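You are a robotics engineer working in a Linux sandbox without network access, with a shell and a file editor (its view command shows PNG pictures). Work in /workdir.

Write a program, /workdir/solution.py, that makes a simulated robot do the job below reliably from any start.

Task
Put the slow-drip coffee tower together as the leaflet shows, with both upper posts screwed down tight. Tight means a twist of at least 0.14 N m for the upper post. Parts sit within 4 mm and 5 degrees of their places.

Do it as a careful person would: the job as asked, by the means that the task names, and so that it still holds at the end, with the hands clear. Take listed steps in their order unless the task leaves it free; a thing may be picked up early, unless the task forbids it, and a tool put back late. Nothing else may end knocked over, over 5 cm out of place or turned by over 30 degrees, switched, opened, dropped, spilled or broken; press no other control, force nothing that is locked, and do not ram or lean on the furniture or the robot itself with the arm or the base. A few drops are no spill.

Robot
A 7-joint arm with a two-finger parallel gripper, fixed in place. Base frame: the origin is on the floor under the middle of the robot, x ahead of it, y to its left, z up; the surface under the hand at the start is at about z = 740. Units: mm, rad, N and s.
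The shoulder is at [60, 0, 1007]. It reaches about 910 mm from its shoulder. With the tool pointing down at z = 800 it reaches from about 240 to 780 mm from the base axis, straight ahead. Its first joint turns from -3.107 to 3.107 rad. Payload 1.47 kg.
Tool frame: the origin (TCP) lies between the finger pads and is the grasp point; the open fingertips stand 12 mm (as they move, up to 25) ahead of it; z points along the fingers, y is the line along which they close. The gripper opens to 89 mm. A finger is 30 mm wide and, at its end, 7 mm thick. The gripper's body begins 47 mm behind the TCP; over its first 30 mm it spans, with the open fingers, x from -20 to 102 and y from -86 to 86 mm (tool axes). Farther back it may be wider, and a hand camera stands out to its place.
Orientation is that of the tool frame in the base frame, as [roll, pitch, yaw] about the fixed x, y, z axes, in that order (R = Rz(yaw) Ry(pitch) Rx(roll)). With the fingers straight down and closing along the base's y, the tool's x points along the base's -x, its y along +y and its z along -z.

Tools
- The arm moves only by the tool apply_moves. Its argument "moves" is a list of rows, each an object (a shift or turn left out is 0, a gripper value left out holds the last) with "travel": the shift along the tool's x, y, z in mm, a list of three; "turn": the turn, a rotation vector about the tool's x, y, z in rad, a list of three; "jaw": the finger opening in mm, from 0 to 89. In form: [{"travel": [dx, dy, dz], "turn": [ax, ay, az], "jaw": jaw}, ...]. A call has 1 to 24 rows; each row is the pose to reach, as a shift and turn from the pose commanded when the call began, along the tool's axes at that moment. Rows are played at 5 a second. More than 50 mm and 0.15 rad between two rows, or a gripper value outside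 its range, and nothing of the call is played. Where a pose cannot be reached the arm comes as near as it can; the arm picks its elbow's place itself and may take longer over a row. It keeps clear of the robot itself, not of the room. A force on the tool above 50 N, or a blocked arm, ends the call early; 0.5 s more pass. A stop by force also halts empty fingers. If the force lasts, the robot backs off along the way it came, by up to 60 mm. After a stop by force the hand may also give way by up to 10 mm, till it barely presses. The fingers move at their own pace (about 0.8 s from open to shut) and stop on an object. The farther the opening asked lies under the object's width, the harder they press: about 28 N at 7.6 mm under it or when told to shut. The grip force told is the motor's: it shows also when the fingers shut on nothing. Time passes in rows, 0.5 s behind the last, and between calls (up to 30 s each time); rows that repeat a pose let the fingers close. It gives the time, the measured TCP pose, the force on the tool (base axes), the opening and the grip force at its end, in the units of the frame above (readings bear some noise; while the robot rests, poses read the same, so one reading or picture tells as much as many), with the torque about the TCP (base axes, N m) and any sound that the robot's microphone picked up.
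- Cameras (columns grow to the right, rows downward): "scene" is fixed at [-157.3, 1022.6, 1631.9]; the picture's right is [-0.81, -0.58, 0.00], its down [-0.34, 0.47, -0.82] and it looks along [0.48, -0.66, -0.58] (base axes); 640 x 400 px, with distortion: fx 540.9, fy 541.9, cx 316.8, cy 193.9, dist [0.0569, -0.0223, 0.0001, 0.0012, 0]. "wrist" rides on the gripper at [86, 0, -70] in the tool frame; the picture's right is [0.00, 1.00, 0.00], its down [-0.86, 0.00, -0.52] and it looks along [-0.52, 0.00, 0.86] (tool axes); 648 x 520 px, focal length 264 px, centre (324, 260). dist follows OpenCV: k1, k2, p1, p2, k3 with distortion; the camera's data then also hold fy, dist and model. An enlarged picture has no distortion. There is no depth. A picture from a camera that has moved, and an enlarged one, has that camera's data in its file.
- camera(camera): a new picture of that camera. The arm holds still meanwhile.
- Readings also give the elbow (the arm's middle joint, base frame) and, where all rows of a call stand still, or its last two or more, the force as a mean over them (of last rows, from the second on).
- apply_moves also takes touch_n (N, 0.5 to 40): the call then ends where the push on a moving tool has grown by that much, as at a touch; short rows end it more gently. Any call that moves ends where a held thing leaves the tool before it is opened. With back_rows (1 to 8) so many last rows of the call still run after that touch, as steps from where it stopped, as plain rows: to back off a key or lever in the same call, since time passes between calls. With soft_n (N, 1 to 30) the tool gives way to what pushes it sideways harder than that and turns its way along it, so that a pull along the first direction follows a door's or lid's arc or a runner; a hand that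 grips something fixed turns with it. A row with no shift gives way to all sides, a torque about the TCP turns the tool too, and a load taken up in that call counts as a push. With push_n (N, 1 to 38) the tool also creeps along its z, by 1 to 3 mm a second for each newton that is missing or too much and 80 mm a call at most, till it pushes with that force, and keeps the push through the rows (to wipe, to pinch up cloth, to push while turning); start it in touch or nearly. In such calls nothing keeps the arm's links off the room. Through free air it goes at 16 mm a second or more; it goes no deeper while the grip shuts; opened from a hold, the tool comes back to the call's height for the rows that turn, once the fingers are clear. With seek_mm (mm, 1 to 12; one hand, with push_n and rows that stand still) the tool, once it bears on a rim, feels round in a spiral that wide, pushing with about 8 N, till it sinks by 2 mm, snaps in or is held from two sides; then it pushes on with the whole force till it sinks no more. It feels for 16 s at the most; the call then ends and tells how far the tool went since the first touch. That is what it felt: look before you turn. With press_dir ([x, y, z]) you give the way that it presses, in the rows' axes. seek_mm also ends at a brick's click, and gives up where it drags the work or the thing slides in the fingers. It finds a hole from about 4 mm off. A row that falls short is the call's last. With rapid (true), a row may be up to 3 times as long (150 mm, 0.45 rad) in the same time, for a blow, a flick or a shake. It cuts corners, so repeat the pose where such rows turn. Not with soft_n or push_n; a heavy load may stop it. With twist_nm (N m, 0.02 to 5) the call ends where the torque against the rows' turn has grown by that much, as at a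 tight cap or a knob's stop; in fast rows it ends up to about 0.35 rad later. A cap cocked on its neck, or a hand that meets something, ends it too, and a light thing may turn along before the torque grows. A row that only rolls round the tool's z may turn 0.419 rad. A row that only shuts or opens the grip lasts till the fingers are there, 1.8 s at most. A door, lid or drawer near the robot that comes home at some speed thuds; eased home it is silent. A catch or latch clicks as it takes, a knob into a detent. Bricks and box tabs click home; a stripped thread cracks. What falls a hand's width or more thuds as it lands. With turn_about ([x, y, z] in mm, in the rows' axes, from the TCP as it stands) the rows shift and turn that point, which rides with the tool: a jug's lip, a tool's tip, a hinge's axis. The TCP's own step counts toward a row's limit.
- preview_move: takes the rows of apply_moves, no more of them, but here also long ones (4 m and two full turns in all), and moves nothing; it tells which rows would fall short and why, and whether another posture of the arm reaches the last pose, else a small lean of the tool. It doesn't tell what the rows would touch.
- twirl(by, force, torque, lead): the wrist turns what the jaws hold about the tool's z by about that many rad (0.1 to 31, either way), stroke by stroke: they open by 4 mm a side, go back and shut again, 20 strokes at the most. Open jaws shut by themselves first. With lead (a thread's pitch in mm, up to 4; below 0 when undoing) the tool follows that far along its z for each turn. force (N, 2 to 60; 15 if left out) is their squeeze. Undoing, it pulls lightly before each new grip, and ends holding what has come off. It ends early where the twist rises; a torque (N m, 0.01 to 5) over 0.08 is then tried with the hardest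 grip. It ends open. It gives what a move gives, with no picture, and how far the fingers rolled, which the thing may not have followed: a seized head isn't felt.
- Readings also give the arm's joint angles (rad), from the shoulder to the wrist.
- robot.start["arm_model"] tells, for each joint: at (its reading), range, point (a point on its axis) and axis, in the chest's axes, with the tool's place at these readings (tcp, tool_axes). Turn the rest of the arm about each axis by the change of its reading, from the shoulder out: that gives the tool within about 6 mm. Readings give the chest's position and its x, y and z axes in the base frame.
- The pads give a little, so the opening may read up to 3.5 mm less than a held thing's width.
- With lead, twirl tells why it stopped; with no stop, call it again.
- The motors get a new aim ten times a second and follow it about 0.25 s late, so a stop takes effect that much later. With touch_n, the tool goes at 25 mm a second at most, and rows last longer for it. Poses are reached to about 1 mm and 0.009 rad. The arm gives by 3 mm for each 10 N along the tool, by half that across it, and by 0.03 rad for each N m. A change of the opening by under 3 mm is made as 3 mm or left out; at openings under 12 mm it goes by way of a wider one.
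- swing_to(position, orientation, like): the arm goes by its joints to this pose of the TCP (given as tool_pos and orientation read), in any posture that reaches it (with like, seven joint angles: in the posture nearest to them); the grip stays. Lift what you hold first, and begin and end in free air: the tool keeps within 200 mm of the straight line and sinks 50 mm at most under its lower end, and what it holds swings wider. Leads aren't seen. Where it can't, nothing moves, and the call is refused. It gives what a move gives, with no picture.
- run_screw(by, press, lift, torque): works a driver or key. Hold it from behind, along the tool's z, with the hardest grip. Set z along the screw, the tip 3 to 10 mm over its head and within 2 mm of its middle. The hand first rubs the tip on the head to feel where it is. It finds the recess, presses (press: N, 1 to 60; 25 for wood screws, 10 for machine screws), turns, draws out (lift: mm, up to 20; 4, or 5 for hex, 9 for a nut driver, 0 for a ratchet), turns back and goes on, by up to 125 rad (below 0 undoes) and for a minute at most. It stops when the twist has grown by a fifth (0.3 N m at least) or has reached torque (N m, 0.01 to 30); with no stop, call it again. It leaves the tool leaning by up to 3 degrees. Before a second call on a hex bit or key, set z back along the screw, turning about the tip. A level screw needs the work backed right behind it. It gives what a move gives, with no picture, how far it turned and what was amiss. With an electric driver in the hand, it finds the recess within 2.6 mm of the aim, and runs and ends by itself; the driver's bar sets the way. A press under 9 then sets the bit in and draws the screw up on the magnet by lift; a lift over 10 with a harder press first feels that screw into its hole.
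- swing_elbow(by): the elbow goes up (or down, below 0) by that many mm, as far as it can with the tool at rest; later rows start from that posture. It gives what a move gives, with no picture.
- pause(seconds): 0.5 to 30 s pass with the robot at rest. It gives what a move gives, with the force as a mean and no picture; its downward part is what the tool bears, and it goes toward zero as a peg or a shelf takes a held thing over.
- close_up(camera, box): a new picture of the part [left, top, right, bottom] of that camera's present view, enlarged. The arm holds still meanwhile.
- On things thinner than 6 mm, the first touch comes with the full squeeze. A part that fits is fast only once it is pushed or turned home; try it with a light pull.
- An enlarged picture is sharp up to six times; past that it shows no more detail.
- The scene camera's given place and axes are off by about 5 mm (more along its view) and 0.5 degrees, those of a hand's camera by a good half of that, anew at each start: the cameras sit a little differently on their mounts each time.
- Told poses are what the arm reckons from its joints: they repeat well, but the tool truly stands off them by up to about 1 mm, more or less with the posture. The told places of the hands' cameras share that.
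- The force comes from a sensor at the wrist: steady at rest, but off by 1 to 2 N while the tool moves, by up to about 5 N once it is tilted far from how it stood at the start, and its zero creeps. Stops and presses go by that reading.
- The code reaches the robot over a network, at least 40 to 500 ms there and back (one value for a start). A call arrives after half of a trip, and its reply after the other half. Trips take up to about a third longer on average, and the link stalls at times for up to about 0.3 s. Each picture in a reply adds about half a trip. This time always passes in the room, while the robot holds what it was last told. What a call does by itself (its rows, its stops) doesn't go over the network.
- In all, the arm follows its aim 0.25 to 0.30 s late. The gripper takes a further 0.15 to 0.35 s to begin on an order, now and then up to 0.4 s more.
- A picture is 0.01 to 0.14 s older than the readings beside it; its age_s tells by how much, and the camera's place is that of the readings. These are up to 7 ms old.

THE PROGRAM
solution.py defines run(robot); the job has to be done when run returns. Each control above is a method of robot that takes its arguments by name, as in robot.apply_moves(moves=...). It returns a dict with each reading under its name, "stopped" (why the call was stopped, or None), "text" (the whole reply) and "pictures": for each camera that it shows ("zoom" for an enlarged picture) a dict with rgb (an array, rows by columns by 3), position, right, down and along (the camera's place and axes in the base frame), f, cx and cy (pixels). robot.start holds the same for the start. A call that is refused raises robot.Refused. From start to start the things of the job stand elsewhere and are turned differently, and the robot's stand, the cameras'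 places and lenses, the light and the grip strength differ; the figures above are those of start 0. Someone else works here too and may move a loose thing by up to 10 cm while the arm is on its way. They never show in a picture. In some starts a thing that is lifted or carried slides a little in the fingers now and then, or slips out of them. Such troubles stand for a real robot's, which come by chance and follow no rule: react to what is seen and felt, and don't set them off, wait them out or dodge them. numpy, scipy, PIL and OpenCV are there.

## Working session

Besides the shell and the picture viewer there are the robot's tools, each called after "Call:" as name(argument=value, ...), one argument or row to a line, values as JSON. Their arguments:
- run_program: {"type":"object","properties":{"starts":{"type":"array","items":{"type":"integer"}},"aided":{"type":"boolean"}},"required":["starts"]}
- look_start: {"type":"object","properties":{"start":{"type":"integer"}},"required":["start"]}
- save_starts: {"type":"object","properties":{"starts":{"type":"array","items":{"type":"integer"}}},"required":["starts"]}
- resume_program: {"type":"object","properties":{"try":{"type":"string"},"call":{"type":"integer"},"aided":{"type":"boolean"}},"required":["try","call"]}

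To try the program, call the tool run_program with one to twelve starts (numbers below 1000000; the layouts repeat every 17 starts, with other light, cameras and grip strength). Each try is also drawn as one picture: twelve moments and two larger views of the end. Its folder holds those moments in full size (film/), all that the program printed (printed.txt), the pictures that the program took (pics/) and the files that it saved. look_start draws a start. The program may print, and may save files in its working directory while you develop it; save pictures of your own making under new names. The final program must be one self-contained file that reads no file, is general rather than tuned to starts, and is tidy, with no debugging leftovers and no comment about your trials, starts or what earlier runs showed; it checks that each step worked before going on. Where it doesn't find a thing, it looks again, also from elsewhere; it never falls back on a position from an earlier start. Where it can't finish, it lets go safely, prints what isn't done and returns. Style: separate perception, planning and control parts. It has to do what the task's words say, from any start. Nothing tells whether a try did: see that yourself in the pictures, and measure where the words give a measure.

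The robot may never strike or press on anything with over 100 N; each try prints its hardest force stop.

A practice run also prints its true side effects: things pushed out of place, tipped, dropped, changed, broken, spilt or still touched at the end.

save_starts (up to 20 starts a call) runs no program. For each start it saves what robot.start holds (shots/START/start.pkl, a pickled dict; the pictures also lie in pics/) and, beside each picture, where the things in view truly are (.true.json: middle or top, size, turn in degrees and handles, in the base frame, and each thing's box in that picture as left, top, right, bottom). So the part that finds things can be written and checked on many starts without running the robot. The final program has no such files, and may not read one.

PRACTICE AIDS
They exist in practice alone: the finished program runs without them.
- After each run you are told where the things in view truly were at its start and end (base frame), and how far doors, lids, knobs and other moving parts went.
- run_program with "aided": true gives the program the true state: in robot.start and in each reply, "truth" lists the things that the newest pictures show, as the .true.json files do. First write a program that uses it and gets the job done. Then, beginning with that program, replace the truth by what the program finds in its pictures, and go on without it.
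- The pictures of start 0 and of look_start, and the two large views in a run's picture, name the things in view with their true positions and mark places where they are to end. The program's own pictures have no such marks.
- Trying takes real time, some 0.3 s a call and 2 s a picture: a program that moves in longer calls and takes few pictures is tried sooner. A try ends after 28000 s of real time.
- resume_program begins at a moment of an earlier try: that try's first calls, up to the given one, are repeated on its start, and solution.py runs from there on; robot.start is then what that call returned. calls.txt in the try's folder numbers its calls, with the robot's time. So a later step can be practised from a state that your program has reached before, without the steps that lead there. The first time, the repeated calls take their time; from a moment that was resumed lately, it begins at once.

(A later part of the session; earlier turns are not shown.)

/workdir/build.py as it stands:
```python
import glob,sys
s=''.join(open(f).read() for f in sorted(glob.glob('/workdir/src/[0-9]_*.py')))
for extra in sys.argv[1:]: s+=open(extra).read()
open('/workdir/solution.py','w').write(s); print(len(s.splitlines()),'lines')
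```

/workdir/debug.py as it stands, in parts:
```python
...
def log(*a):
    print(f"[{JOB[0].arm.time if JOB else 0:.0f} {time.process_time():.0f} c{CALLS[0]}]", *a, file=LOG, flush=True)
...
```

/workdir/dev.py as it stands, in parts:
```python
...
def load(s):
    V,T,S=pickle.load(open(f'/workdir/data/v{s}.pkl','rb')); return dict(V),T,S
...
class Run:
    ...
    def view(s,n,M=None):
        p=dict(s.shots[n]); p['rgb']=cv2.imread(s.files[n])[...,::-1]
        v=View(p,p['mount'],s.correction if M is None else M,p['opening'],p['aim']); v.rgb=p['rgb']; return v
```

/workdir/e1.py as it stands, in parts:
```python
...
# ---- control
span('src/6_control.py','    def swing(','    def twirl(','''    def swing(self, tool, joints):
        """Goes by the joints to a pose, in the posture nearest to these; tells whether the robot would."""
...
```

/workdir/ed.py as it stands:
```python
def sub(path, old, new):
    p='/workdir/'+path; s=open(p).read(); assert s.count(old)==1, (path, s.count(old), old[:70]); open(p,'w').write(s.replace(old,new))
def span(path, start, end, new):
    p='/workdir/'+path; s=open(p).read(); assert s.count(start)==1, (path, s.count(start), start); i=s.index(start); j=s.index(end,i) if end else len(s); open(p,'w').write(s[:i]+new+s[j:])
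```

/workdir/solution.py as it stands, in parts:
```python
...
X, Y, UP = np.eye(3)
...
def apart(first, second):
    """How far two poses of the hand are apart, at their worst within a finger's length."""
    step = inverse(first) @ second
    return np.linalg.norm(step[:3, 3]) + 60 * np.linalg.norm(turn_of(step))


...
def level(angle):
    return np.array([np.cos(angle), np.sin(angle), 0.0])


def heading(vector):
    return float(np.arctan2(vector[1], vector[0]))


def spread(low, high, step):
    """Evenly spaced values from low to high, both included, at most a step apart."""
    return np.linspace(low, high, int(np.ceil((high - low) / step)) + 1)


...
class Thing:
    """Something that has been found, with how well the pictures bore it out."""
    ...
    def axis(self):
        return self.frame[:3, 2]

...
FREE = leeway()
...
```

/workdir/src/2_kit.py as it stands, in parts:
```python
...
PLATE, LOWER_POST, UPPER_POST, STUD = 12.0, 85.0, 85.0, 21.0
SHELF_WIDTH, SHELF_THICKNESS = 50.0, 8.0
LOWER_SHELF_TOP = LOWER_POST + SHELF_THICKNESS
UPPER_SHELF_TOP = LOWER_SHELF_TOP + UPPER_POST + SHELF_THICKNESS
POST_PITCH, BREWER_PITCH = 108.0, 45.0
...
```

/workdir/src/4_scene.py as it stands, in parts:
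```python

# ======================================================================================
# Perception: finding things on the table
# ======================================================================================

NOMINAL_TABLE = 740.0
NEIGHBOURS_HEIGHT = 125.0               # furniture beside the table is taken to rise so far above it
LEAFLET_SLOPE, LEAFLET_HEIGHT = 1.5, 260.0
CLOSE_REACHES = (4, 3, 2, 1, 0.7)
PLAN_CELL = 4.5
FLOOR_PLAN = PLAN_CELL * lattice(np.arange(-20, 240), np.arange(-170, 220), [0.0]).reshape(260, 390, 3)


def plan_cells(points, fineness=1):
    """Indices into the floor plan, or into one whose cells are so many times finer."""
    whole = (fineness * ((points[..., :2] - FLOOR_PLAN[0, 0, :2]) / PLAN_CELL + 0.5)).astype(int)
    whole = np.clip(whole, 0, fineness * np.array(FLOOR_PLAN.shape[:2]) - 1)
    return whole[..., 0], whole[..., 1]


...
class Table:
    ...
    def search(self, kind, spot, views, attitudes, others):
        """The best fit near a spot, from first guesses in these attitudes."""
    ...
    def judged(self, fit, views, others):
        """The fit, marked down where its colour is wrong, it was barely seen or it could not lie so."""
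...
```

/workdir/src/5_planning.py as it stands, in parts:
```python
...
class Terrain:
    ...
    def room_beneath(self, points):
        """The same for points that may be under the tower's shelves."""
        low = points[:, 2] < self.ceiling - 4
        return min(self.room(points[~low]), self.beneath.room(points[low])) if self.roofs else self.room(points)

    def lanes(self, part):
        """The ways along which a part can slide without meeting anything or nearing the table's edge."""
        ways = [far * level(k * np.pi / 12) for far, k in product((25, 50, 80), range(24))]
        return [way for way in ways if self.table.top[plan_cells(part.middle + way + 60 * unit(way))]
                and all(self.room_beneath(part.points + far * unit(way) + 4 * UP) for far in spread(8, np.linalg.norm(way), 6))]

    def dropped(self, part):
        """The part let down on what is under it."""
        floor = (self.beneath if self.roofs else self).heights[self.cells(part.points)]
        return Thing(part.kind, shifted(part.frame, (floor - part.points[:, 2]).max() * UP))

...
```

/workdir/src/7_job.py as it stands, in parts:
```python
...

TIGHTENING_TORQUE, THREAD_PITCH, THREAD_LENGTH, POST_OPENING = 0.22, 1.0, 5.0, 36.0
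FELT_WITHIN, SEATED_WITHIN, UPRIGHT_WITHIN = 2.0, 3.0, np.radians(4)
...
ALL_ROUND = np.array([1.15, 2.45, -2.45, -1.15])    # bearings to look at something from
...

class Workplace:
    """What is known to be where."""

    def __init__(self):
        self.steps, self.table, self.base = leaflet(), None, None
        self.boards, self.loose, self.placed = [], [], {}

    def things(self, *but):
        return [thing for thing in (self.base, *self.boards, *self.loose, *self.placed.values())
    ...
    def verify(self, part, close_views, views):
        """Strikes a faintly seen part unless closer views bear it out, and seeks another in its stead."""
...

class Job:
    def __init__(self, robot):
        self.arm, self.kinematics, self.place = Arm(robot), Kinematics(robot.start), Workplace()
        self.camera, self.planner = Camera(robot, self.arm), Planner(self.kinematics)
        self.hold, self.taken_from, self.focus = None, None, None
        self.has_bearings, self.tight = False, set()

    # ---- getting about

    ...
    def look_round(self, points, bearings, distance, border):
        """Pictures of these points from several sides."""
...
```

```bash
cd /workdir && cat > t55.py <<'E'
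import glob,re,sys,numpy as np
for f in sorted(glob.glob(f'runs/{sys.argv[1]}_*/log.txt')):
    R={}
    for l in open(f):
        m=re.search(r'TRUE (.*?) \[(.*?)\] (\S+)',l)
        if m and 'base' not in m[1] and 'board' not in m[1]:
            p=np.array(m[2].split(),float); x=min((0,45,-45,108,-108),key=lambda x:abs(x-p[0]))
            if abs(p[1])<30: R[m[1].split()[-1],x]=(round(float(np.hypot(p[0]-x,p[1])),1),m[3])
    print(f[-11:-8],len(R),' '.join(f'{k[0]} {v[0]}/{v[1]}' for k,v in sorted(R.items(),key=lambda kv:-kv[1][0])[:5]),'max tilt',max([v[1] for v in R.values()]+['0']))
E
python3 t55.py 024
```

```text
200 15 lid 2.5/0 spreader 2.4/0 globe 2.4/0 spreader 2.0/0 valve 2.0/0 max tilt 0
201 15 spreader 2.1/0 funnel 1.7/0 server 1.3/0 funnel 1.3/0 cylinder 1.3/0 max tilt 0
202 15 globe 2.5/0 spreader 2.0/0 lid 2.0/0 valve 2.0/0 globe 2.0/0 max tilt 180
203 15 lid 2.5/0 cylinder 1.5/0 spreader 1.5/0 server 1.4/0 funnel 1.2/0 max tilt 0
204 15 funnel 2.1/0 server 1.9/0 spreader 1.6/0 cylinder 1.4/0 spreader 1.4/0 max tilt 180
205 15 lid 1.6/0 spreader 1.3/0 valve 1.2/0 globe 1.2/0 spreader 1.0/0 max tilt 0
206 15 spreader 2.7/0 globe 2.3/0 lid 2.3/0 cylinder 1.7/0 server 1.7/0 max tilt 0
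207 15 spreader 2.7/0 lid 2.4/0 funnel 1.9/0 cylinder 1.8/0 spreader 1.8/0 max tilt 0
208 0  max tilt 0
209 0  max tilt 0
210 0  max tilt 0
211 15 funnel 2.0/0 globe 1.7/0 lid 1.7/0 server 1.3/0 spreader 1.3/0 max tilt 0
```

```bash
cd /workdir && grep -h "TRUE.*shelf" runs/024_start20[24]/log.txt; grep -h -A1 "take shelf" runs/024_start20[24]/log.txt | grep measure | cut -c1-100
```

```text
[2146 353 c1019]     TRUE tower shelf [  0.7   0.1 181.8] 180
[2169 471 c893]     TRUE tower shelf [ 0.5  1.1 88.9] 180
[655 140 c347]     measure shelf [80, 81] d [-0.03 -0.06 -0.27] [-0. -0. -0.] score 0.78
[722 152 c382]     measure shelf [86, 87] d [-0.17  0.44 -0.07] [0.1 0.  0. ] score 0.81
[1542 248 c699]     measure shelf [155, 156] d [0.81 0.41 0.  ] [ 0.   0.  -0.7] score 0.78
[1602 265 c723]     measure shelf [161, 162] d [-0.05  0.29 -0.04] [0.7 2.2 0. ] score 0.80
[416 83 c186]     measure shelf [52, 53] d [0.04 0.28 0.76] [ 0. -0. -0.] score 0.84
[494 97 c218]     measure shelf [58, 59] d [0.3  0.31 1.03] [ 1.5  0.8 -0. ] score 0.79
[1150 134 c451]     measure shelf [111, 112] d [-0.77  0.21  0.07] [-0.  0.  0.] score 0.79
[1250 155 c494]     measure shelf [121, 122] d [-0.51 -0.   -0.33] [-0.2  0.2 -0. ] score 0.84
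```

```bash
cd /workdir && cat > t50.py <<'E'
from t45 import *
a=Run('024_start202'); b=Run('024_start204')
ims=[r.view(n).rgb[...,::-1] for r,n in ((a,156),(a,162),(b,53),(b,59))]
cv2.imwrite('tmp/a.png',np.vstack([np.hstack(ims[:2])[60:420],np.hstack(ims[2:])[60:420]]))
E
python3 t50.py; python3 -c "
import json;d=json.load(open('/workdir/shots/1/pics/000_scene.true.json'));d=d['things'] if isinstance(d,dict) else d
print([t for t in d if 'shelf' in t['name']][:1])"
```

```text
[{'name': 'tower shelf', 'centre': [219.0, 714.0, 762.0], 'size': [250.0, 50.0, 8.0], 'yaw': -45.0, 'tilt': 0, 'foot_top_z': [758.0, 766.0], 'box': [207, 216, 268, 290]}]
```

View /workdir/tmp/a.png

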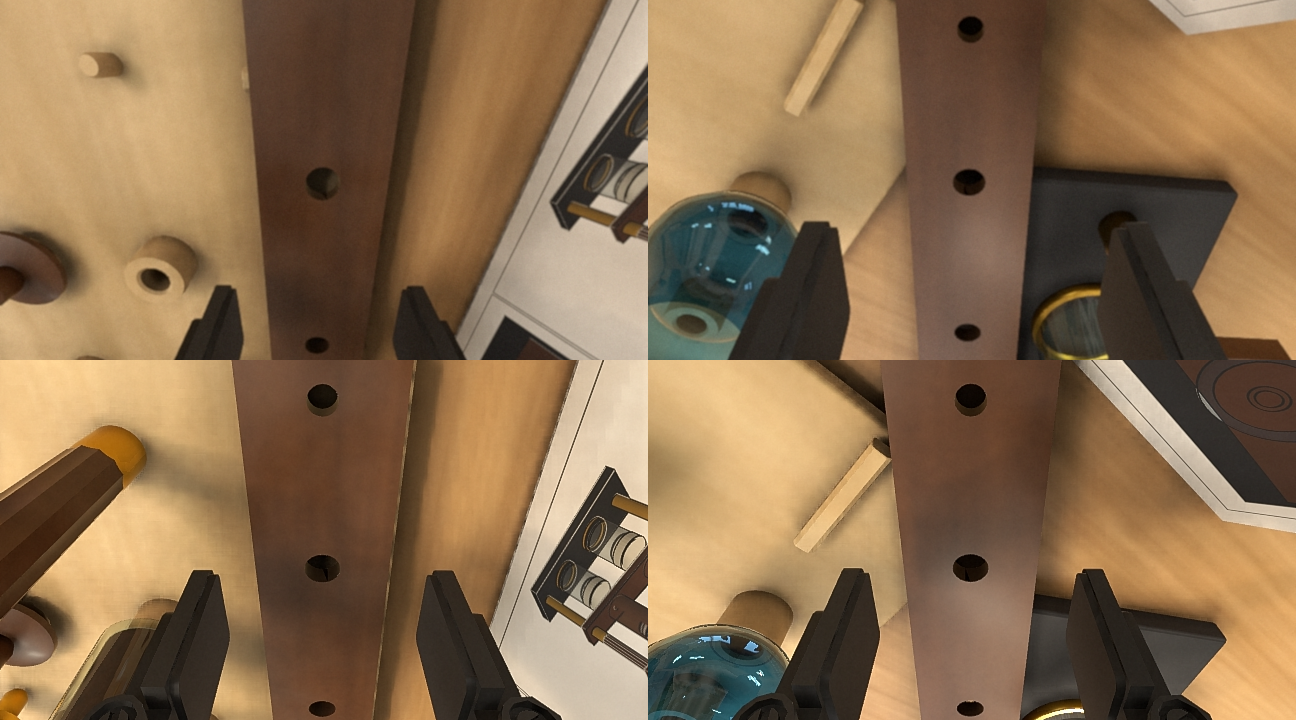

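```bash
cd /workdir && python3 build.py && awk 'length>120{print FILENAME":"FNR": "length": "$0}' src/*.py | cut -c1-170; python3 - <<'E'
import ast,re
s=open('solution.py').read(); t=ast.parse(s); names=set()
for n in ast.walk(t):
    if isinstance(n,(ast.FunctionDef,ast.ClassDef)): names.add(n.name)
    if isinstance(n,ast.Name) and isinstance(n.ctx,ast.Store): names.add(n.id)
    if isinstance(n,ast.Attribute) and isinstance(n.ctx,ast.Store): names.add(n.attr)
print([n for n in names if len(re.findall(r'\b'+n+r'\b',s))<2])
print([(n.name,n.end_lineno-n.lineno) for n in ast.walk(t) if isinstance(n,ast.FunctionDef) and n.end_lineno-n.lineno>24])
E
```

```text
2257 lines
src/2_kit.py:82: 124: FINIAL = Kind("finial", lathe((5.6, 0), (10, 0), (10, 12.3), (7.3, 19.6), (2, 25), (0, 25), (0, 14), (4.6, 14), (4.6, 1.5)),
src/2_kit.py:89: 122: VALVE = spouted("valve", lathe((0, 0), (4, 0), (6, 3), (6, 16), (12.2, 16), (12.3, 34), (7.9, 34), (6.6, 32.2), (6.5, 21),
src/2_kit.py:123: 123:     return servers + funnels + lower_shelf + posts + cylinders + spreaders + upper_shelf + valves + finials + globes + lids
src/4_scene.py:39: 125:     return [([axes for tilt in np.radians(tilts) for axes in all_round(tilt, step)], odds) for tilts, odds in groups.items()]
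src/4_scene.py:87: 124:         yaws = (0,) if stiffness is not FREE or thing.kind.round and thing.axis[2] > 0.99 else (0, -0.08, 0.08, -0.16, 0.16)
src/4_scene.py:224: 121:         """Spots that have the colour of that kind of thing, each with its votes; strips along the border don't count."""
src/4_scene.py:246: 123:         area, body = self.top & (np.linalg.norm(FLOOR_PLAN - spot * [1, 1, 0], axis=2) < 200), [spot * [1, 1, 0] + [X, -X]]
src/4_scene.py:293: 136:         gaps = [np.where(self.top[plan_cells(fit.points)], heights, np.abs(heights))] + [other.distance(fit.points) for other in others]
src/5_planning.py:47: 123:         self.low[[1, 3]], self.high[[0, 3]] = (-1.4, 0.5), (2.0, 2.95)    # clear of the robot's mast and of a straight arm
src/5_planning.py:81: 121:         return joints if joints is not None and np.minimum(joints - self.low, self.high - joints).min() > spare else None
src/5_planning.py:146: 128:                 and all(self.room_beneath(part.points + far * unit(way) + 4 * UP) for far in spread(8, np.linalg.norm(way), 6))]
src/5_planning.py:277: 121:     """Poses of the tool: up out of a cramped place, legs through open air (with joint angles), and down into another."""
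src/5_planning.py:480: 122:         """Two poses near the tool's, turned like it or more steeply, from which the camera sees the target from apart."""
src/5_planning.py:483: 123:         asides = [np.zeros(3)] + [far * level(heading(tool[:3, 1]) + k * np.pi / 4) for far in (50, 100) for k in range(8)]
src/7_job.py:69: 122:         """Poses to set a part aside in, the handiest first: upright, tipped so as to right itself, lying, or as it is."""
src/7_job.py:153: 123:             seen = self.table.judged(Thing(seen.kind, seen.frame, max(seen.score, np.median(singly))), close_views, others)
src/7_job.py:349: 121:                 self.place.verify(part, self.look_round(part.points, ALL_ROUND, 200 + part.kind.shape.radius, 35), views)
src/7_job.py:489: 121:         """Does one thing toward freeing these parts: sets something aside or, failing that, pushes one into the open."""
[]
[('stance', 26), ('get_bearings', 25)]
```

```bash
cd /workdir && cat > tmp/e.py <<'E'
from ed import *
import os
sub('src/2_kit.py','''(0, 14), (4.6, 14), (4.6, 1.5)),
              "brass",''','''(0, 14), (4.6, 14),
                              (4.6, 1.5)), "brass",''')
sub('src/2_kit.py','''(7.9, 34), (6.6, 32.2), (6.5, 21),
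                               (0, 21))''','''(7.9, 34), (6.6, 32.2),
                               (6.5, 21), (0, 21))''')
sub('src/2_kit.py','return servers + funnels + lower_shelf + posts + cylinders + spreaders + upper_shelf + valves + finials + globes + lids','''return (servers + funnels + lower_shelf + posts + cylinders + spreaders
            + upper_shelf + valves + finials + globes + lids)''')
sub('src/4_scene.py',', odds) for tilts, odds in groups',', odds)\n            for tilts, odds in groups')
sub('src/4_scene.py','''        yaws = (0,) if stiffness is not FREE or thing.kind.round and thing.axis[2] > 0.99 else (0, -0.08, 0.08, -0.16, 0.16)
''','''        may_have_turned = stiffness is FREE and not (thing.kind.round and thing.axis[2] > 0.99)
        yaws = (0, -0.08, 0.08, -0.16, 0.16) if may_have_turned else (0,)
''')
sub('src/4_scene.py','"""Spots that have the colour of that kind of thing, each','"""Spots in the colour of that kind of thing, each')
sub('src/4_scene.py','''        area, body = self.top & (np.linalg.norm(FLOOR_PLAN - spot * [1, 1, 0], axis=2) < 200), [spot * [1, 1, 0] + [X, -X]]
''','''        spot = spot * [1, 1, 0]
        area, body = self.top & (np.linalg.norm(FLOOR_PLAN - spot, axis=2) < 200), [spot + [X, -X]]
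''')
sub('src/4_scene.py','np.abs(heights))] + [other','np.abs(heights))]\n        gaps += [other')
sub('src/5_planning.py','# clear of the robot\'s mast and of a straight arm','# clear of the mast and of a straight arm')
sub('src/5_planning.py','''        return joints if joints is not None and np.minimum(joints - self.low, self.high - joints).min() > spare else None
''','''        if joints is None or np.minimum(joints - self.low, self.high - joints).min() <= spare:
            return None
        return joints
''')
span('src/5_planning.py','        ways = [far * level(k * np.pi / 12)','    def dropped','''        for far, direction in product((25, 50, 80), map(level, np.arange(24) * np.pi / 12)):
            if self.table.top[plan_cells(part.middle + (far + 60) * direction)] and all(
                    self.room_beneath(part.points + gone * direction + 4 * UP) for gone in spread(8, far, 6)):
                yield far * direction

''')
sub('src/5_planning.py','"""Poses of the tool: up out of a cramped place, legs through open air (with joint angles), and down into another."""','"""Poses of the tool: up out of a cramped place, legs through open air (with joint angles), down into another."""')
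sub('src/5_planning.py','"""Two poses near the tool\'s, turned like it or more steeply, from which the camera sees the target from apart."""','"""Two poses near the tool\'s, turned like it or more steeply, that give different views of the target."""')
sub('src/5_planning.py','''        asides = [np.zeros(3)] + [far * level(heading(tool[:3, 1]) + k * np.pi / 4) for far in (50, 100) for k in range(8)]
        for turn, aside, rise in product([np.eye(3)] + steeper, asides,''','''        asides = [far * level(heading(tool[:3, 1]) + k * np.pi / 4) for far in (50, 100) for k in range(8)]
        for turn, aside, rise in product([np.eye(3)] + steeper, [np.zeros(3)] + asides,''')
sub('src/7_job.py','"""Poses to set a part aside in, the handiest first: upright, tipped so as to right itself, lying, or as it is."""','"""Poses to set a part aside in, the handiest first: upright, tipped to right itself, lying, or as it is."""')
sub('src/7_job.py','''            seen = self.table.judged(Thing(seen.kind, seen.frame, max(seen.score, np.median(singly))), close_views, others)
''','''            seen.score = max(seen.score, np.median(singly))
            seen = self.table.judged(seen, close_views, others)
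''')
sub('src/7_job.py','''                self.place.verify(part, self.look_round(part.points, ALL_ROUND, 200 + part.kind.shape.radius, 35), views)
''','''                close_views = self.look_round(part.points, ALL_ROUND, 200 + part.kind.shape.radius, 35)
                self.place.verify(part, close_views, views)
''')
sub('src/7_job.py','"""Does one thing toward freeing these parts: sets something aside or, failing that, pushes one into the open."""','"""Does one thing to free these parts: sets something aside or, failing that, pushes one into the open."""')
s=open('src/7_job.py').read(); i=s.index('class Workplace'); j=s.index('class Job')
open('src/4b','w').write('''

# ======================================================================================
# Perception: keeping track of the workplace
# ======================================================================================

SEATED_WITHIN, UPRIGHT_WITHIN = 3.0, np.radians(4)
PLAY = 2.2                              # of a part in its seat


'''+s[i:j].rstrip()+'\n'); open('src/7_job.py','w').write(s[:i]+s[j:])
span('src/7_job.py','TIGHTENING_TORQUE, THREAD_PITCH, THREAD_LENGTH, P','HOVER =','''TIGHTENING_TORQUE, POST_OPENING = 0.22, 36.0
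FELT_WITHIN = 2.0                       # of its place, a part has to be felt to bear
''')
sub('src/2_kit.py','SHELF_WIDTH, SHELF_THICKNESS = 50.0, 8.0\n','SHELF_WIDTH, SHELF_THICKNESS = 50.0, 8.0\nTHREAD_PITCH, THREAD_LENGTH = 1.0, 5.0\n')
for a,b in (('7_job.py','8_job.py'),('6_control.py','7_control.py'),('5_planning.py','6_planning.py'),('4b','5_workplace.py')): os.rename('src/'+a,'src/'+b)
E
PYTHONPATH=. python3 tmp/e.py && cat build.py && python3 build.py && awk 'length>120' solution.py | wc -l; python3 build.py debug.py inject.py; python3 t48.py 024_start210 before7 p | head -3; rm -rf runs/023_*/pics
```

```text
import glob,sys
s=''.join(open(f).read() for f in sorted(glob.glob('/workdir/src/[0-9]_*.py')))
for extra in sys.argv[1:]: s+=open(extra).read()
open('/workdir/solution.py','w').write(s); print(len(s.splitlines()),'lines')
2275 lines
0
2440 lines
new valve [453.67 448.91 942.76] [ 0.03 -0.05  1.  ] 0.50
missing [] 18s
direct valve [129.55 465.16 757.41] [-0. -0.  1.] 0.69 3.08625099903029 []
```

Call:
run_program(
  starts=[212,213,214,215,216,217,218,219,220,221,222,223],
  aided=true,
)

```text
start 212: the program ran to its end; ended at 1895 s after 876 calls; force stops 0; side effects: none; picture: runs/025_start212/film.png
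truly, at the start (base frame, mm): tower base middle [460.0, 407.0, 793.0], turned -105.0 degrees; drip server middle [179.0, 496.0, 772.0], turned 138.0 degrees; server funnel middle [27.0, 521.0, 750.0], turned 3.0 degrees; grounds cylinder middle [203.0, 627.0, 786.0], turned -45.0 degrees; drip spreader middle [39.0, 614.0, 763.0], turned 45.0 degrees; drip valve middle [94.0, 450.0, 757.0], turned 65.0 degrees; water globe middle [263.0, 567.0, 790.0], turned -45.0 degrees; globe lid middle [153.0, 578.0, 764.0], turned -45.0 degrees; post finial middle [46.0, 706.0, 752.0], turned 83.0 degrees; tower shelf middle [254.0, 679.0, 762.0], turned -45.0 degrees; drip server middle [468.0, 164.0, 772.0], turned -45.0 degrees; server funnel middle [528.0, 104.0, 759.0], turned -45.0 degrees; grounds cylinder middle [719.0, 53.0, 774.0], turned 94.0 degrees; drip spreader middle [607.0, 52.0, 763.0], turned 111.0 degrees; drip valve middle [518.0, 214.0, 769.0], turned -45.0 degrees; water globe middle [567.0, 263.0, 790.0], turned -45.0 degrees
truly, at the end (base frame, mm): tower base middle [460.0, 405.0, 793.0], turned -105.0 degrees; drip server middle [472.0, 449.0, 774.0], turned 108.0 degrees; server funnel middle [472.0, 449.0, 799.0], turned 1.0 degrees; grounds cylinder middle [449.0, 363.0, 851.0], turned -68.0 degrees; drip spreader middle [473.0, 449.0, 886.0], turned -3.0 degrees; drip valve middle [470.0, 449.0, 927.0], turned 82.0 degrees; water globe middle [471.0, 449.0, 966.0], turned -76.0 degrees; globe lid middle [470.0, 449.0, 1007.0], turned -94.0 degrees; post finial middle [488.0, 510.0, 938.0], turned 85.0 degrees; tower shelf middle [460.0, 406.0, 922.0], turned -105.0 degrees; drip server middle [449.0, 362.0, 774.0], turned 14.0 degrees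; server funnel middle [450.0, 363.0, 799.0], turned -9.0 degrees; grounds cylinder middle [473.0, 450.0, 851.0], turned 151.0 degrees; drip spreader middle [449.0, 363.0, 886.0], turned 145.0 degrees; drip valve middle [449.0, 363.0, 927.0], turned -38.0 degrees; water globe middle [449.0, 364.0, 966.0], turned -32.0 degrees
The tower is complete.
6 troubles

start 213: the program ran to its end; ended at 1920 s after 870 calls; force stops 0; side effects: none; picture: runs/025_start213/film.png
truly, at the start (base frame, mm): tower base middle [304.0, 388.0, 793.0], turned -127.0 degrees; drip server middle [93.0, 468.0, 772.0], turned -45.0 degrees; server funnel middle [-71.0, 519.0, 749.0], turned 124.0 degrees; grounds cylinder middle [132.0, 627.0, 786.0], turned -45.0 degrees; drip spreader middle [51.0, 774.0, 753.0], turned 144.0 degrees; drip valve middle [41.0, 419.0, 757.0], turned 144.0 degrees; water globe middle [192.0, 567.0, 790.0], turned -45.0 degrees; globe lid middle [-91.0, 608.0, 759.0], turned -95.0 degrees; post finial middle [-9.0, 620.0, 762.0], turned -46.0 degrees; tower shelf middle [184.0, 679.0, 762.0], turned -45.0 degrees; drip server middle [347.0, 142.0, 769.0], turned 86.0 degrees; server funnel middle [457.0, 104.0, 759.0], turned -45.0 degrees; grounds cylinder middle [634.0, 35.0, 774.0], turned 140.0 degrees; drip spreader middle [518.0, 44.0, 763.0], turned -45.0 degrees; drip valve middle [445.0, 187.0, 767.0], turned -36.0 degrees; water globe middle [446.0, 311.0, 767.0], turned 52.0 degrees
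truly, at the end (base frame, mm): tower base middle [304.0, 388.0, 793.0], turned -127.0 degrees; drip server middle [331.0, 425.0, 774.0], turned -44.0 degrees; server funnel middle [331.0, 425.0, 799.0], turned 99.0 degrees; grounds cylinder middle [279.0, 353.0, 851.0], turned -81.0 degrees; drip spreader middle [332.0, 426.0, 886.0], turned 122.0 degrees; drip valve middle [331.0, 424.0, 927.0], turned -101.0 degrees; water globe middle [332.0, 423.0, 966.0], turned -59.0 degrees; globe lid middle [332.0, 424.0, 1007.0], turned -166.0 degrees; post finial middle [369.0, 475.0, 938.0], turned -103.0 degrees; tower shelf middle [305.0, 389.0, 829.0], turned -126.0 degrees; drip server middle [278.0, 353.0, 774.0], turned 146.0 degrees; server funnel middle [279.0, 353.0, 799.0], turned 5.0 degrees; grounds cylinder middle [332.0, 426.0, 851.0], turned -152.0 degrees; drip spreader middle [279.0, 354.0, 886.0], turned 8.0 degrees; drip valve middle [277.0, 353.0, 927.0], turned -11.0 degrees; water globe middle [277.0, 353.0, 966.0], turned -14.0 degrees
The tower is complete.
6 troubles

start 214: the program ran to its end; ended at 2574 s after 1166 calls; force stops 0; side effects: none; picture: runs/025_start214/film.png
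truly, at the start (base frame, mm): tower base middle [456.0, 415.0, 793.0], turned -131.0 degrees; drip server middle [200.0, 436.0, 770.0], turned 140.0 degrees; server funnel middle [109.0, 491.0, 749.0], turned 41.0 degrees; grounds cylinder middle [274.0, 627.0, 786.0], turned -45.0 degrees; drip spreader middle [57.0, 622.0, 753.0], turned 70.0 degrees; drip valve middle [284.0, 518.0, 769.0], turned -45.0 degrees; water globe middle [334.0, 567.0, 790.0], turned -45.0 degrees; globe lid middle [224.0, 578.0, 764.0], turned -45.0 degrees; post finial middle [191.0, 618.0, 762.0], turned 97.0 degrees; tower shelf middle [325.0, 679.0, 762.0], turned -45.0 degrees; drip server middle [521.0, 159.0, 772.0], turned -127.0 degrees; server funnel middle [599.0, 106.0, 759.0], turned -54.0 degrees; grounds cylinder middle [835.0, 43.0, 762.0], turned -142.0 degrees; drip spreader middle [790.0, 62.0, 753.0], turned 110.0 degrees; drip valve middle [469.0, 255.0, 757.0], turned -74.0 degrees; water globe middle [661.0, 175.0, 777.0], turned -152.0 degrees
truly, at the end (base frame, mm): tower base middle [456.0, 415.0, 793.0], turned -131.0 degrees; drip server middle [427.0, 382.0, 774.0], turned 141.0 degrees; server funnel middle [485.0, 449.0, 799.0], turned 32.0 degrees; grounds cylinder middle [428.0, 382.0, 851.0], turned -76.0 degrees; drip spreader middle [428.0, 382.0, 886.0], turned 20.0 degrees; drip valve middle [486.0, 451.0, 927.0], turned -59.0 degrees; water globe middle [427.0, 383.0, 966.0], turned -67.0 degrees; globe lid middle [427.0, 382.0, 1007.0], turned -51.0 degrees; post finial middle [386.0, 334.0, 938.0], turned 75.0 degrees; tower shelf middle [457.0, 416.0, 829.0], turned -131.0 degrees; drip server middle [486.0, 449.0, 774.0], turned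 155.0 degrees; server funnel middle [428.0, 382.0, 799.0], turned -20.0 degrees; grounds cylinder middle [486.0, 450.0, 851.0], turned 103.0 degrees; drip spreader middle [486.0, 450.0, 886.0], turned 150.0 degrees; drip valve middle [428.0, 382.0, 927.0], turned -107.0 degrees; water globe middle [486.0, 451.0, 966.0], turned 51.0 degrees
The tower is complete.
9 troubles

start 215: the program ran to its end; ended at 1800 s after 820 calls; force stops 0; side effects: none; picture: runs/025_start215/film.png
truly, at the start (base frame, mm): tower base middle [470.0, 111.0, 793.0], turned -94.0 degrees; drip server middle [347.0, 315.0, 772.0], turned -90.0 degrees; server funnel middle [280.0, 438.0, 749.0], turned -72.0 degrees; grounds cylinder middle [487.0, 400.0, 786.0], turned -90.0 degrees; drip spreader middle [442.0, 548.0, 753.0], turned 100.0 degrees; drip valve middle [364.0, 372.0, 767.0], turned 92.0 degrees; water globe middle [487.0, 315.0, 790.0], turned -90.0 degrees; globe lid middle [417.0, 400.0, 764.0], turned -90.0 degrees; post finial middle [372.0, 505.0, 762.0], turned -107.0 degrees; tower shelf middle [560.0, 400.0, 762.0], turned -90.0 degrees; drip server middle [347.0, -115.0, 772.0], turned -90.0 degrees; server funnel middle [458.0, -371.0, 749.0], turned 161.0 degrees; grounds cylinder middle [516.0, -139.0, 774.0], turned 3.0 degrees; drip spreader middle [389.0, -271.0, 763.0], turned 68.0 degrees; drip valve middle [497.0, -91.0, 767.0], turned -24.0 degrees; water globe middle [358.0, -18.0, 774.0], turned -61.0 degrees
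truly, at the end (base frame, mm): tower base middle [470.0, 111.0, 793.0], turned -94.0 degrees; drip server middle [474.0, 156.0, 774.0], turned -90.0 degrees; server funnel middle [467.0, 66.0, 799.0], turned -57.0 degrees; grounds cylinder middle [473.0, 157.0, 851.0], turned -91.0 degrees; drip spreader middle [472.0, 157.0, 886.0], turned 86.0 degrees; drip valve middle [474.0, 156.0, 927.0], turned 75.0 degrees; water globe middle [475.0, 156.0, 966.0], turned -116.0 degrees; globe lid middle [475.0, 157.0, 1007.0], turned -117.0 degrees; post finial middle [477.0, 220.0, 938.0], turned 173.0 degrees; tower shelf middle [469.0, 112.0, 829.0], turned -94.0 degrees; drip server middle [467.0, 65.0, 774.0], turned 6.0 degrees; server funnel middle [475.0, 156.0, 799.0], turned 87.0 degrees; grounds cylinder middle [466.0, 66.0, 851.0], turned -77.0 degrees; drip spreader middle [467.0, 66.0, 886.0], turned 118.0 degrees; drip valve middle [468.0, 67.0, 927.0], turned 3.0 degrees; water globe middle [469.0, 67.0, 966.0], turned -17.0 degrees
The tower is complete.
5 troubles

start 216: the program ran to its end; ended at 2886 s after 1301 calls; force stops 0; side effects: none; picture: runs/025_start216/film.png
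truly, at the start (base frame, mm): tower base middle [487.0, -19.0, 793.0], turned 21.0 degrees; drip server middle [331.0, 403.0, 762.0], turned -56.0 degrees; server funnel middle [358.0, 276.0, 757.0], turned 169.0 degrees; grounds cylinder middle [542.0, 282.0, 786.0], turned -92.0 degrees; drip spreader middle [489.0, 373.0, 763.0], turned -76.0 degrees; drip valve middle [345.0, 204.0, 757.0], turned -122.0 degrees; water globe middle [504.0, 206.0, 784.0], turned 90.0 degrees; globe lid middle [472.0, 284.0, 764.0], turned -92.0 degrees; post finial middle [398.0, 484.0, 752.0], turned 101.0 degrees; tower shelf middle [615.0, 280.0, 762.0], turned -92.0 degrees; drip server middle [395.0, -154.0, 768.0], turned -106.0 degrees; server funnel middle [397.0, -374.0, 759.0], turned -1.0 degrees; grounds cylinder middle [537.0, -300.0, 786.0], turned -90.0 degrees; drip spreader middle [431.0, -470.0, 753.0], turned 119.0 degrees; drip valve middle [509.0, -152.0, 757.0], turned -145.0 degrees; water globe middle [537.0, -215.0, 790.0], turned -90.0 degrees
truly, at the end (base frame, mm): tower base middle [486.0, -20.0, 793.0], turned 21.0 degrees; drip server middle [529.0, -3.0, 774.0], turned -129.0 degrees; server funnel middle [444.0, -35.0, 799.0], turned 164.0 degrees; grounds cylinder middle [529.0, -4.0, 851.0], turned -137.0 degrees; drip spreader middle [445.0, -36.0, 886.0], turned -165.0 degrees; drip valve middle [445.0, -36.0, 927.0], turned -162.0 degrees; water globe middle [526.0, -4.0, 966.0], turned 48.0 degrees; globe lid middle [446.0, -36.0, 1007.0], turned -132.0 degrees; post finial middle [586.0, 19.0, 938.0], turned -159.0 degrees; tower shelf middle [486.0, -20.0, 922.0], turned -159.0 degrees; drip server middle [443.0, -34.0, 774.0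], turned -13.0 degrees; server funnel middle [530.0, -3.0, 799.0], turned 51.0 degrees; grounds cylinder middle [443.0, -36.0, 851.0], turned 82.0 degrees; drip spreader middle [530.0, -4.0, 886.0], turned 58.0 degrees; drip valve middle [527.0, -4.0, 927.0], turned 35.0 degrees; water globe middle [445.0, -36.0, 966.0], turned 95.0 degrees
The tower is complete.
7 troubles

start 217: the program ran to its end; ended at 2692 s after 1246 calls; force stops 0; side effects: drip lid on the floor; drip post was dropped, not set down; drip valve was dropped, not set down; drip shelf was dropped, not set down; picture: runs/025_start217/film.png
truly, at the start (base frame, mm): tower base middle [385.0, 467.0, 793.0], turned -40.0 degrees; drip server middle [-79.0, 609.0, 762.0], turned -136.0 degrees; server funnel middle [104.0, 588.0, 759.0], turned -150.0 degrees; grounds cylinder middle [167.0, 663.0, 786.0], turned -45.0 degrees; drip spreader middle [6.0, 699.0, 759.0], turned 153.0 degrees; drip valve middle [178.0, 553.0, 769.0], turned -45.0 degrees; water globe middle [227.0, 603.0, 790.0], turned -45.0 degrees; globe lid middle [101.0, 460.0, 759.0], turned 131.0 degrees; post finial middle [60.0, 798.0, 752.0], turned 94.0 degrees; tower shelf middle [219.0, 714.0, 762.0], turned -45.0 degrees; drip server middle [411.0, 198.0, 772.0], turned 35.0 degrees; server funnel middle [493.0, 139.0, 759.0], turned -45.0 degrees; grounds cylinder middle [631.0, 50.0, 774.0], turned -88.0 degrees; drip spreader middle [553.0, 79.0, 763.0], turned -45.0 degrees; drip valve middle [379.0, 267.0, 757.0], turned 137.0 degrees; water globe middle [532.0, 299.0, 790.0], turned -45.0 degrees
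truly, at the end (base frame, mm): tower base middle [384.0, 467.0, 793.0], turned -40.0 degrees; drip server middle [351.0, 497.0, 774.0], turned -141.0 degrees; server funnel middle [351.0, 496.0, 799.0], turned -161.0 degrees; grounds cylinder middle [419.0, 439.0, 851.0], turned -2.0 degrees; drip spreader middle [419.0, 439.0, 886.0], turned 64.0 degrees; drip valve middle [351.0, 497.0, 927.0], turned -49.0 degrees; water globe middle [419.0, 438.0, 966.0], turned -95.0 degrees; post finial middle [302.0, 537.0, 938.0], turned 75.0 degrees; tower shelf middle [384.0, 467.0, 829.0], turned -40.0 degrees; drip server middle [420.0, 438.0, 774.0], turned 134.0 degrees; server funnel middle [420.0, 439.0, 799.0], turned 19.0 degrees; grounds cylinder middle [351.0, 497.0, 851.0], turned 148.0 degrees; drip spreader middle [350.0, 496.0, 886.0], turned 146.0 degrees; drip valve middle [419.0, 438.0, 927.0], turned -77.0 degrees; water globe middle [351.0, 497.0, 966.0], turned -114.0 degrees; post finial middle [467.0, 397.0, 938.0], turned -65.0 degrees
                                                ^^^^^^^^^^^^^^^^^^^^^^^^^^^^^^^^^^^^^^^
RuntimeError: too many troubles

12 troubles

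start 218: the program ran to its end; ended at 3138 s after 1230 calls; force stops 0; side effects: none; picture: runs/025_start218/film.png
truly, at the start (base frame, mm): tower base middle [481.0, -17.0, 793.0], turned -149.0 degrees; drip server middle [298.0, 208.0, 769.0], turned -80.0 degrees; server funnel middle [347.0, 300.0, 759.0], turned -90.0 degrees; grounds cylinder middle [487.0, 300.0, 786.0], turned -90.0 degrees; drip spreader middle [505.0, 468.0, 753.0], turned -118.0 degrees; drip valve middle [294.0, 357.0, 757.0], turned 159.0 degrees; water globe middle [487.0, 215.0, 790.0], turned -90.0 degrees; globe lid middle [417.0, 300.0, 764.0], turned -90.0 degrees; post finial middle [364.0, 458.0, 752.0], turned 136.0 degrees; tower shelf middle [560.0, 300.0, 762.0], turned -90.0 degrees; drip server middle [335.0, -194.0, 772.0], turned 125.0 degrees; server funnel middle [347.0, -300.0, 759.0], turned -90.0 degrees; grounds cylinder middle [481.0, -336.0, 784.0], turned 92.0 degrees; drip spreader middle [418.0, -369.0, 763.0], turned 142.0 degrees; drip valve middle [425.0, -251.0, 767.0], turned 153.0 degrees; water globe middle [445.0, -181.0, 784.0], turned -146.0 degrees
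truly, at the end (base frame, mm): tower base middle [481.0, -17.0, 793.0], turned -149.0 degrees; drip server middle [521.0, 6.0, 774.0], turned 136.0 degrees; server funnel middle [521.0, 6.0, 799.0], turned -140.0 degrees; grounds cylinder middle [522.0, 6.0, 851.0], turned -138.0 degrees; drip spreader middle [445.0, -41.0, 886.0], turned -60.0 degrees; drip valve middle [443.0, -41.0, 927.0], turned 98.0 degrees; water globe middle [487.0, 215.0, 790.0], turned -90.0 degrees; globe lid middle [417.0, 300.0, 764.0], turned -90.0 degrees; post finial middle [415.0, -328.0, 762.0], turned 95.0 degrees; tower shelf middle [481.0, -18.0, 922.0], turned -149.0 degrees; drip server middle [442.0, -39.0, 774.0], turned 170.0 degrees; server funnel middle [442.0, -39.0, 799.0], turned -75.0 degrees; grounds cylinder middle [445.0, -40.0, 851.0], turned 107.0 degrees; drip spreader middle [522.0, 6.0, 886.0], turned 17.0 degrees; drip valve middle [521.0, 5.0, 927.0], turned 155.0 degrees; water globe middle [445.0, -181.0, 784.0], turned -146.0 degrees
Not done: finial, finial, globe, globe, lid, lid
8 troubles

start 219: the program ran to its end; ended at 2684 s after 1235 calls; force stops 0; side effects: none; picture: runs/025_start219/film.png
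truly, at the start (base frame, mm): tower base middle [395.0, 423.0, 793.0], turned 74.0 degrees; drip server middle [116.0, 506.0, 772.0], turned 14.0 degrees; server funnel middle [-28.0, 551.0, 749.0], turned -65.0 degrees; grounds cylinder middle [184.0, 682.0, 775.0], turned -157.0 degrees; drip spreader middle [43.0, 630.0, 763.0], turned 99.0 degrees; drip valve middle [171.0, 466.0, 767.0], turned -2.0 degrees; water globe middle [274.0, 571.0, 790.0], turned -42.0 degrees; globe lid middle [164.0, 577.0, 764.0], turned -42.0 degrees; post finial middle [97.0, 715.0, 752.0], turned 101.0 degrees; tower shelf middle [261.0, 683.0, 762.0], turned -43.0 degrees; drip server middle [409.0, 189.0, 769.0], turned 130.0 degrees; server funnel middle [560.0, 125.0, 759.0], turned 128.0 degrees; grounds cylinder middle [627.0, 203.0, 786.0], turned -45.0 degrees; drip spreader middle [766.0, 106.0, 753.0], turned -24.0 degrees; drip valve middle [515.0, 309.0, 757.0], turned -168.0 degrees; water globe middle [567.0, 263.0, 790.0], turned -45.0 degrees
truly, at the end (base frame, mm): tower base middle [396.0, 423.0, 793.0], turned 74.0 degrees; drip server middle [409.0, 467.0, 774.0], turned -8.0 degrees; server funnel middle [409.0, 467.0, 799.0], turned -78.0 degrees; grounds cylinder middle [409.0, 467.0, 851.0], turned 77.0 degrees; drip spreader middle [408.0, 467.0, 886.0], turned -92.0 degrees; drip valve middle [385.0, 381.0, 927.0], turned -23.0 degrees; water globe middle [477.0, 568.0, 766.0], turned 155.0 degrees; globe lid middle [171.0, 588.0, 764.0], turned -39.0 degrees; post finial middle [425.0, 528.0, 938.0], turned -141.0 degrees; tower shelf middle [396.0, 424.0, 922.0], turned -105.0 degrees; drip server middle [385.0, 381.0, 774.0], turned -161.0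 degrees; server funnel middle [384.0, 380.0, 799.0], turned 153.0 degrees; grounds cylinder middle [385.0, 381.0, 851.0], turned 15.0 degrees; drip spreader middle [384.0, 381.0, 886.0], turned -5.0 degrees; drip valve middle [408.0, 467.0, 927.0], turned -6.0 degrees; water globe middle [386.0, 382.0, 966.0], turned -29.0 degrees
                                                ^^^^^^^^^^^^^^^^^^^^^^^^^^^^^^^^^^^^^^^
RuntimeError: too many troubles

14 troubles

start 220: the program ran to its end; ended at 2178 s after 995 calls; force stops 0; side effects: none; picture: runs/025_start220/film.png
truly, at the start (base frame, mm): tower base middle [418.0, 403.0, 793.0], turned -138.0 degrees; drip server middle [223.0, 425.0, 772.0], turned 96.0 degrees; server funnel middle [122.0, 472.0, 759.0], turned -125.0 degrees; grounds cylinder middle [238.0, 592.0, 786.0], turned -45.0 degrees; drip spreader middle [31.0, 587.0, 758.0], turned -15.0 degrees; drip valve middle [236.0, 512.0, 767.0], turned -140.0 degrees; water globe middle [298.0, 532.0, 790.0], turned -45.0 degrees; globe lid middle [189.0, 542.0, 764.0], turned -45.0 degrees; post finial middle [174.0, 606.0, 762.0], turned 149.0 degrees; tower shelf middle [290.0, 644.0, 762.0], turned -45.0 degrees; drip server middle [462.0, 110.0, 769.0], turned -180.0 degrees; server funnel middle [637.0, 60.0, 759.0], turned -70.0 degrees; grounds cylinder middle [602.0, 137.0, 784.0], turned 127.0 degrees; drip spreader middle [752.0, 59.0, 760.0], turned 89.0 degrees; drip valve middle [454.0, 217.0, 757.0], turned -179.0 degrees; water globe middle [608.0, 233.0, 790.0], turned -45.0 degrees
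truly, at the end (base frame, mm): tower base middle [418.0, 402.0, 793.0], turned -138.0 degrees; drip server middle [385.0, 372.0, 774.0], turned 66.0 degrees; server funnel middle [386.0, 373.0, 799.0], turned -153.0 degrees; grounds cylinder middle [385.0, 373.0, 851.0], turned -88.0 degrees; drip spreader middle [386.0, 374.0, 886.0], turned -60.0 degrees; drip valve middle [385.0, 373.0, 927.0], turned -158.0 degrees; water globe middle [386.0, 372.0, 966.0], turned -60.0 degrees; globe lid middle [386.0, 373.0, 1007.0], turned -174.0 degrees; post finial middle [337.0, 331.0, 938.0], turned 111.0 degrees; tower shelf middle [418.0, 402.0, 829.0], turned -138.0 degrees; drip server middle [452.0, 432.0, 774.0], turned -147.0 degrees; server funnel middle [453.0, 432.0, 799.0], turned 35.0 degrees; grounds cylinder middle [452.0, 433.0, 851.0], turned -172.0 degrees; drip spreader middle [453.0, 434.0, 886.0], turned -146.0 degrees; drip valve middle [452.0, 433.0, 927.0], turned 83.0 degrees; water globe middle [453.0, 433.0, 966.0], turned -104.0 degrees
The tower is complete.
5 troubles

start 221: the program ran to its end; ended at 1796 s after 731 calls; force stops 0; side effects: none; picture: runs/025_start221/film.png
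truly, at the start (base frame, mm): tower base middle [522.0, 74.0, 793.0], turned -152.0 degrees; drip server middle [369.0, 248.0, 772.0], turned 34.0 degrees; server funnel middle [365.0, 435.0, 759.0], turned -154.0 degrees; grounds cylinder middle [537.0, 350.0, 786.0], turned -90.0 degrees; drip spreader middle [518.0, 515.0, 753.0], turned -4.0 degrees; drip valve middle [444.0, 293.0, 767.0], turned 88.0 degrees; water globe middle [537.0, 265.0, 790.0], turned -90.0 degrees; globe lid middle [467.0, 350.0, 764.0], turned -90.0 degrees; post finial middle [416.0, 524.0, 752.0], turned 2.0 degrees; tower shelf middle [610.0, 350.0, 762.0], turned -90.0 degrees; drip server middle [370.0, -129.0, 772.0], turned 178.0 degrees; server funnel middle [396.0, -221.0, 759.0], turned 73.0 degrees; grounds cylinder middle [497.0, -412.0, 774.0], turned -32.0 degrees; drip spreader middle [414.0, -403.0, 753.0], turned -67.0 degrees; drip valve middle [428.0, -83.0, 757.0], turned -33.0 degrees; water globe middle [499.0, -94.0, 766.0], turned 63.0 degrees
truly, at the end (base frame, mm): tower base middle [522.0, 74.0, 793.0], turned -152.0 degrees; drip server middle [563.0, 95.0, 774.0], turned -11.0 degrees; server funnel middle [563.0, 95.0, 799.0], turned 157.0 degrees; grounds cylinder middle [484.0, 53.0, 851.0], turned -124.0 degrees; drip spreader middle [564.0, 96.0, 886.0], turned -4.0 degrees; drip valve middle [444.0, 293.0, 767.0], turned 88.0 degrees; water globe middle [537.0, 265.0, 790.0], turned -90.0 degrees; globe lid middle [467.0, 350.0, 764.0], turned -90.0 degrees; post finial middle [416.0, 524.0, 752.0], turned 2.0 degrees; tower shelf middle [672.0, 94.0, 752.0], turned -79.0 degrees; drip server middle [482.0, 54.0, 774.0], turned -160.0 degrees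; server funnel middle [483.0, 54.0, 799.0], turned -154.0 degrees; grounds cylinder middle [563.0, 95.0, 851.0], turned 26.0 degrees; drip spreader middle [485.0, 53.0, 886.0], turned -33.0 degrees; drip valve middle [428.0, -83.0, 757.0], turned -33.0 degrees; water globe middle [486.0, -98.0, 767.0], turned 57.0 degrees
                                                ^^^^^^^^^^^^^^^^^^^^^^^^^^^^^^^^^^^^^^^
RuntimeError: too many troubles

11 troubles

start 222: the program ran to its end; ended at 1872 s after 870 calls; force stops 0; side effects: none; picture: runs/025_start222/film.png
truly, at the start (base frame, mm): tower base middle [411.0, 455.0, 793.0], turned 42.0 degrees; drip server middle [52.0, 479.0, 762.0], turned -136.0 degrees; server funnel middle [-83.0, 655.0, 749.0], turned 11.0 degrees; grounds cylinder middle [168.0, 663.0, 786.0], turned -45.0 degrees; drip spreader middle [34.0, 590.0, 763.0], turned -3.0 degrees; drip valve middle [144.0, 554.0, 767.0], turned -89.0 degrees; water globe middle [228.0, 602.0, 790.0], turned -45.0 degrees; globe lid middle [-49.0, 576.0, 754.0], turned 124.0 degrees; post finial middle [12.0, 725.0, 749.0], turned -2.0 degrees; tower shelf middle [219.0, 714.0, 762.0], turned -45.0 degrees; drip server middle [433.0, 199.0, 772.0], turned -45.0 degrees; server funnel middle [493.0, 139.0, 759.0], turned -45.0 degrees; grounds cylinder middle [626.0, 39.0, 774.0], turned -77.0 degrees; drip spreader middle [577.0, 93.0, 763.0], turned -128.0 degrees; drip valve middle [402.0, 251.0, 757.0], turned -153.0 degrees; water globe middle [532.0, 298.0, 790.0], turned -45.0 degrees
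truly, at the end (base frame, mm): tower base middle [411.0, 455.0, 793.0], turned 42.0 degrees; drip server middle [445.0, 486.0, 774.0], turned -155.0 degrees; server funnel middle [445.0, 485.0, 799.0], turned -84.0 degrees; grounds cylinder middle [379.0, 425.0, 851.0], turned -79.0 degrees; drip spreader middle [378.0, 425.0, 886.0], turned -37.0 degrees; drip valve middle [445.0, 487.0, 927.0], turned -44.0 degrees; water globe middle [445.0, 488.0, 966.0], turned -75.0 degrees; globe lid middle [445.0, 488.0, 1007.0], turned 50.0 degrees; post finial middle [491.0, 527.0, 938.0], turned 5.0 degrees; tower shelf middle [411.0, 456.0, 922.0], turned -138.0 degrees; drip server middle [378.0, 426.0, 774.0], turned -75.0 degrees; server funnel middle [378.0, 425.0, 799.0], turned -5.0 degrees; grounds cylinder middle [445.0, 487.0, 851.0], turned 10.0 degrees; drip spreader middle [444.0, 487.0, 886.0], turned -95.0 degrees; drip valve middle [378.0, 426.0, 927.0], turned -137.0 degrees; water globe middle [378.0, 427.0, 966.0], turned 156.0 degrees
The tower is complete.
4 troubles

start 223: the program ran to its end; ended at 1564 s after 755 calls; force stops 0; side effects: none; picture: runs/025_start223/film.png
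truly, at the start (base frame, mm): tower base middle [607.0, 177.0, 793.0], turned -27.0 degrees; drip server middle [490.0, 377.0, 772.0], turned -76.0 degrees; server funnel middle [475.0, 461.0, 759.0], turned -157.0 degrees; grounds cylinder middle [637.0, 450.0, 786.0], turned -90.0 degrees; drip spreader middle [594.0, 634.0, 753.0], turned -81.0 degrees; drip valve middle [567.0, 413.0, 767.0], turned -75.0 degrees; water globe middle [637.0, 365.0, 790.0], turned -90.0 degrees; globe lid middle [443.0, 574.0, 755.0], turned 1.0 degrees; post finial middle [554.0, 490.0, 762.0], turned 22.0 degrees; tower shelf middle [710.0, 450.0, 762.0], turned -90.0 degrees; drip server middle [497.0, -65.0, 772.0], turned -90.0 degrees; server funnel middle [497.0, -150.0, 759.0], turned -90.0 degrees; grounds cylinder middle [637.0, -150.0, 786.0], turned -90.0 degrees; drip spreader middle [497.0, -235.0, 763.0], turned -90.0 degrees; drip valve middle [624.0, -87.0, 767.0], turned -81.0 degrees; water globe middle [623.0, 28.0, 774.0], turned 174.0 degrees
truly, at the end (base frame, mm): tower base middle [607.0, 177.0, 793.0], turned -27.0 degrees; drip server middle [568.0, 197.0, 774.0], turned -151.0 degrees; server funnel middle [569.0, 198.0, 799.0], turned 173.0 degrees; grounds cylinder middle [649.0, 157.0, 851.0], turned -136.0 degrees; drip spreader middle [569.0, 197.0, 886.0], turned -112.0 degrees; drip valve middle [567.0, 198.0, 927.0], turned -108.0 degrees; water globe middle [567.0, 198.0, 966.0], turned -98.0 degrees; globe lid middle [648.0, 158.0, 1007.0], turned -17.0 degrees; post finial middle [511.0, 226.0, 938.0], turned 7.0 degrees; tower shelf middle [608.0, 177.0, 829.0], turned 153.0 degrees; drip server middle [648.0, 156.0, 774.0], turned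 -30.0 degrees; server funnel middle [647.0, 155.0, 799.0], turned -60.0 degrees; grounds cylinder middle [568.0, 198.0, 851.0], turned -60.0 degrees; drip spreader middle [649.0, 156.0, 886.0], turned -45.0 degrees; drip valve middle [648.0, 158.0, 927.0], turned -52.0 degrees; water globe middle [648.0, 158.0, 966.0], turned 173.0 degrees
The tower is complete.
2 troubles
```

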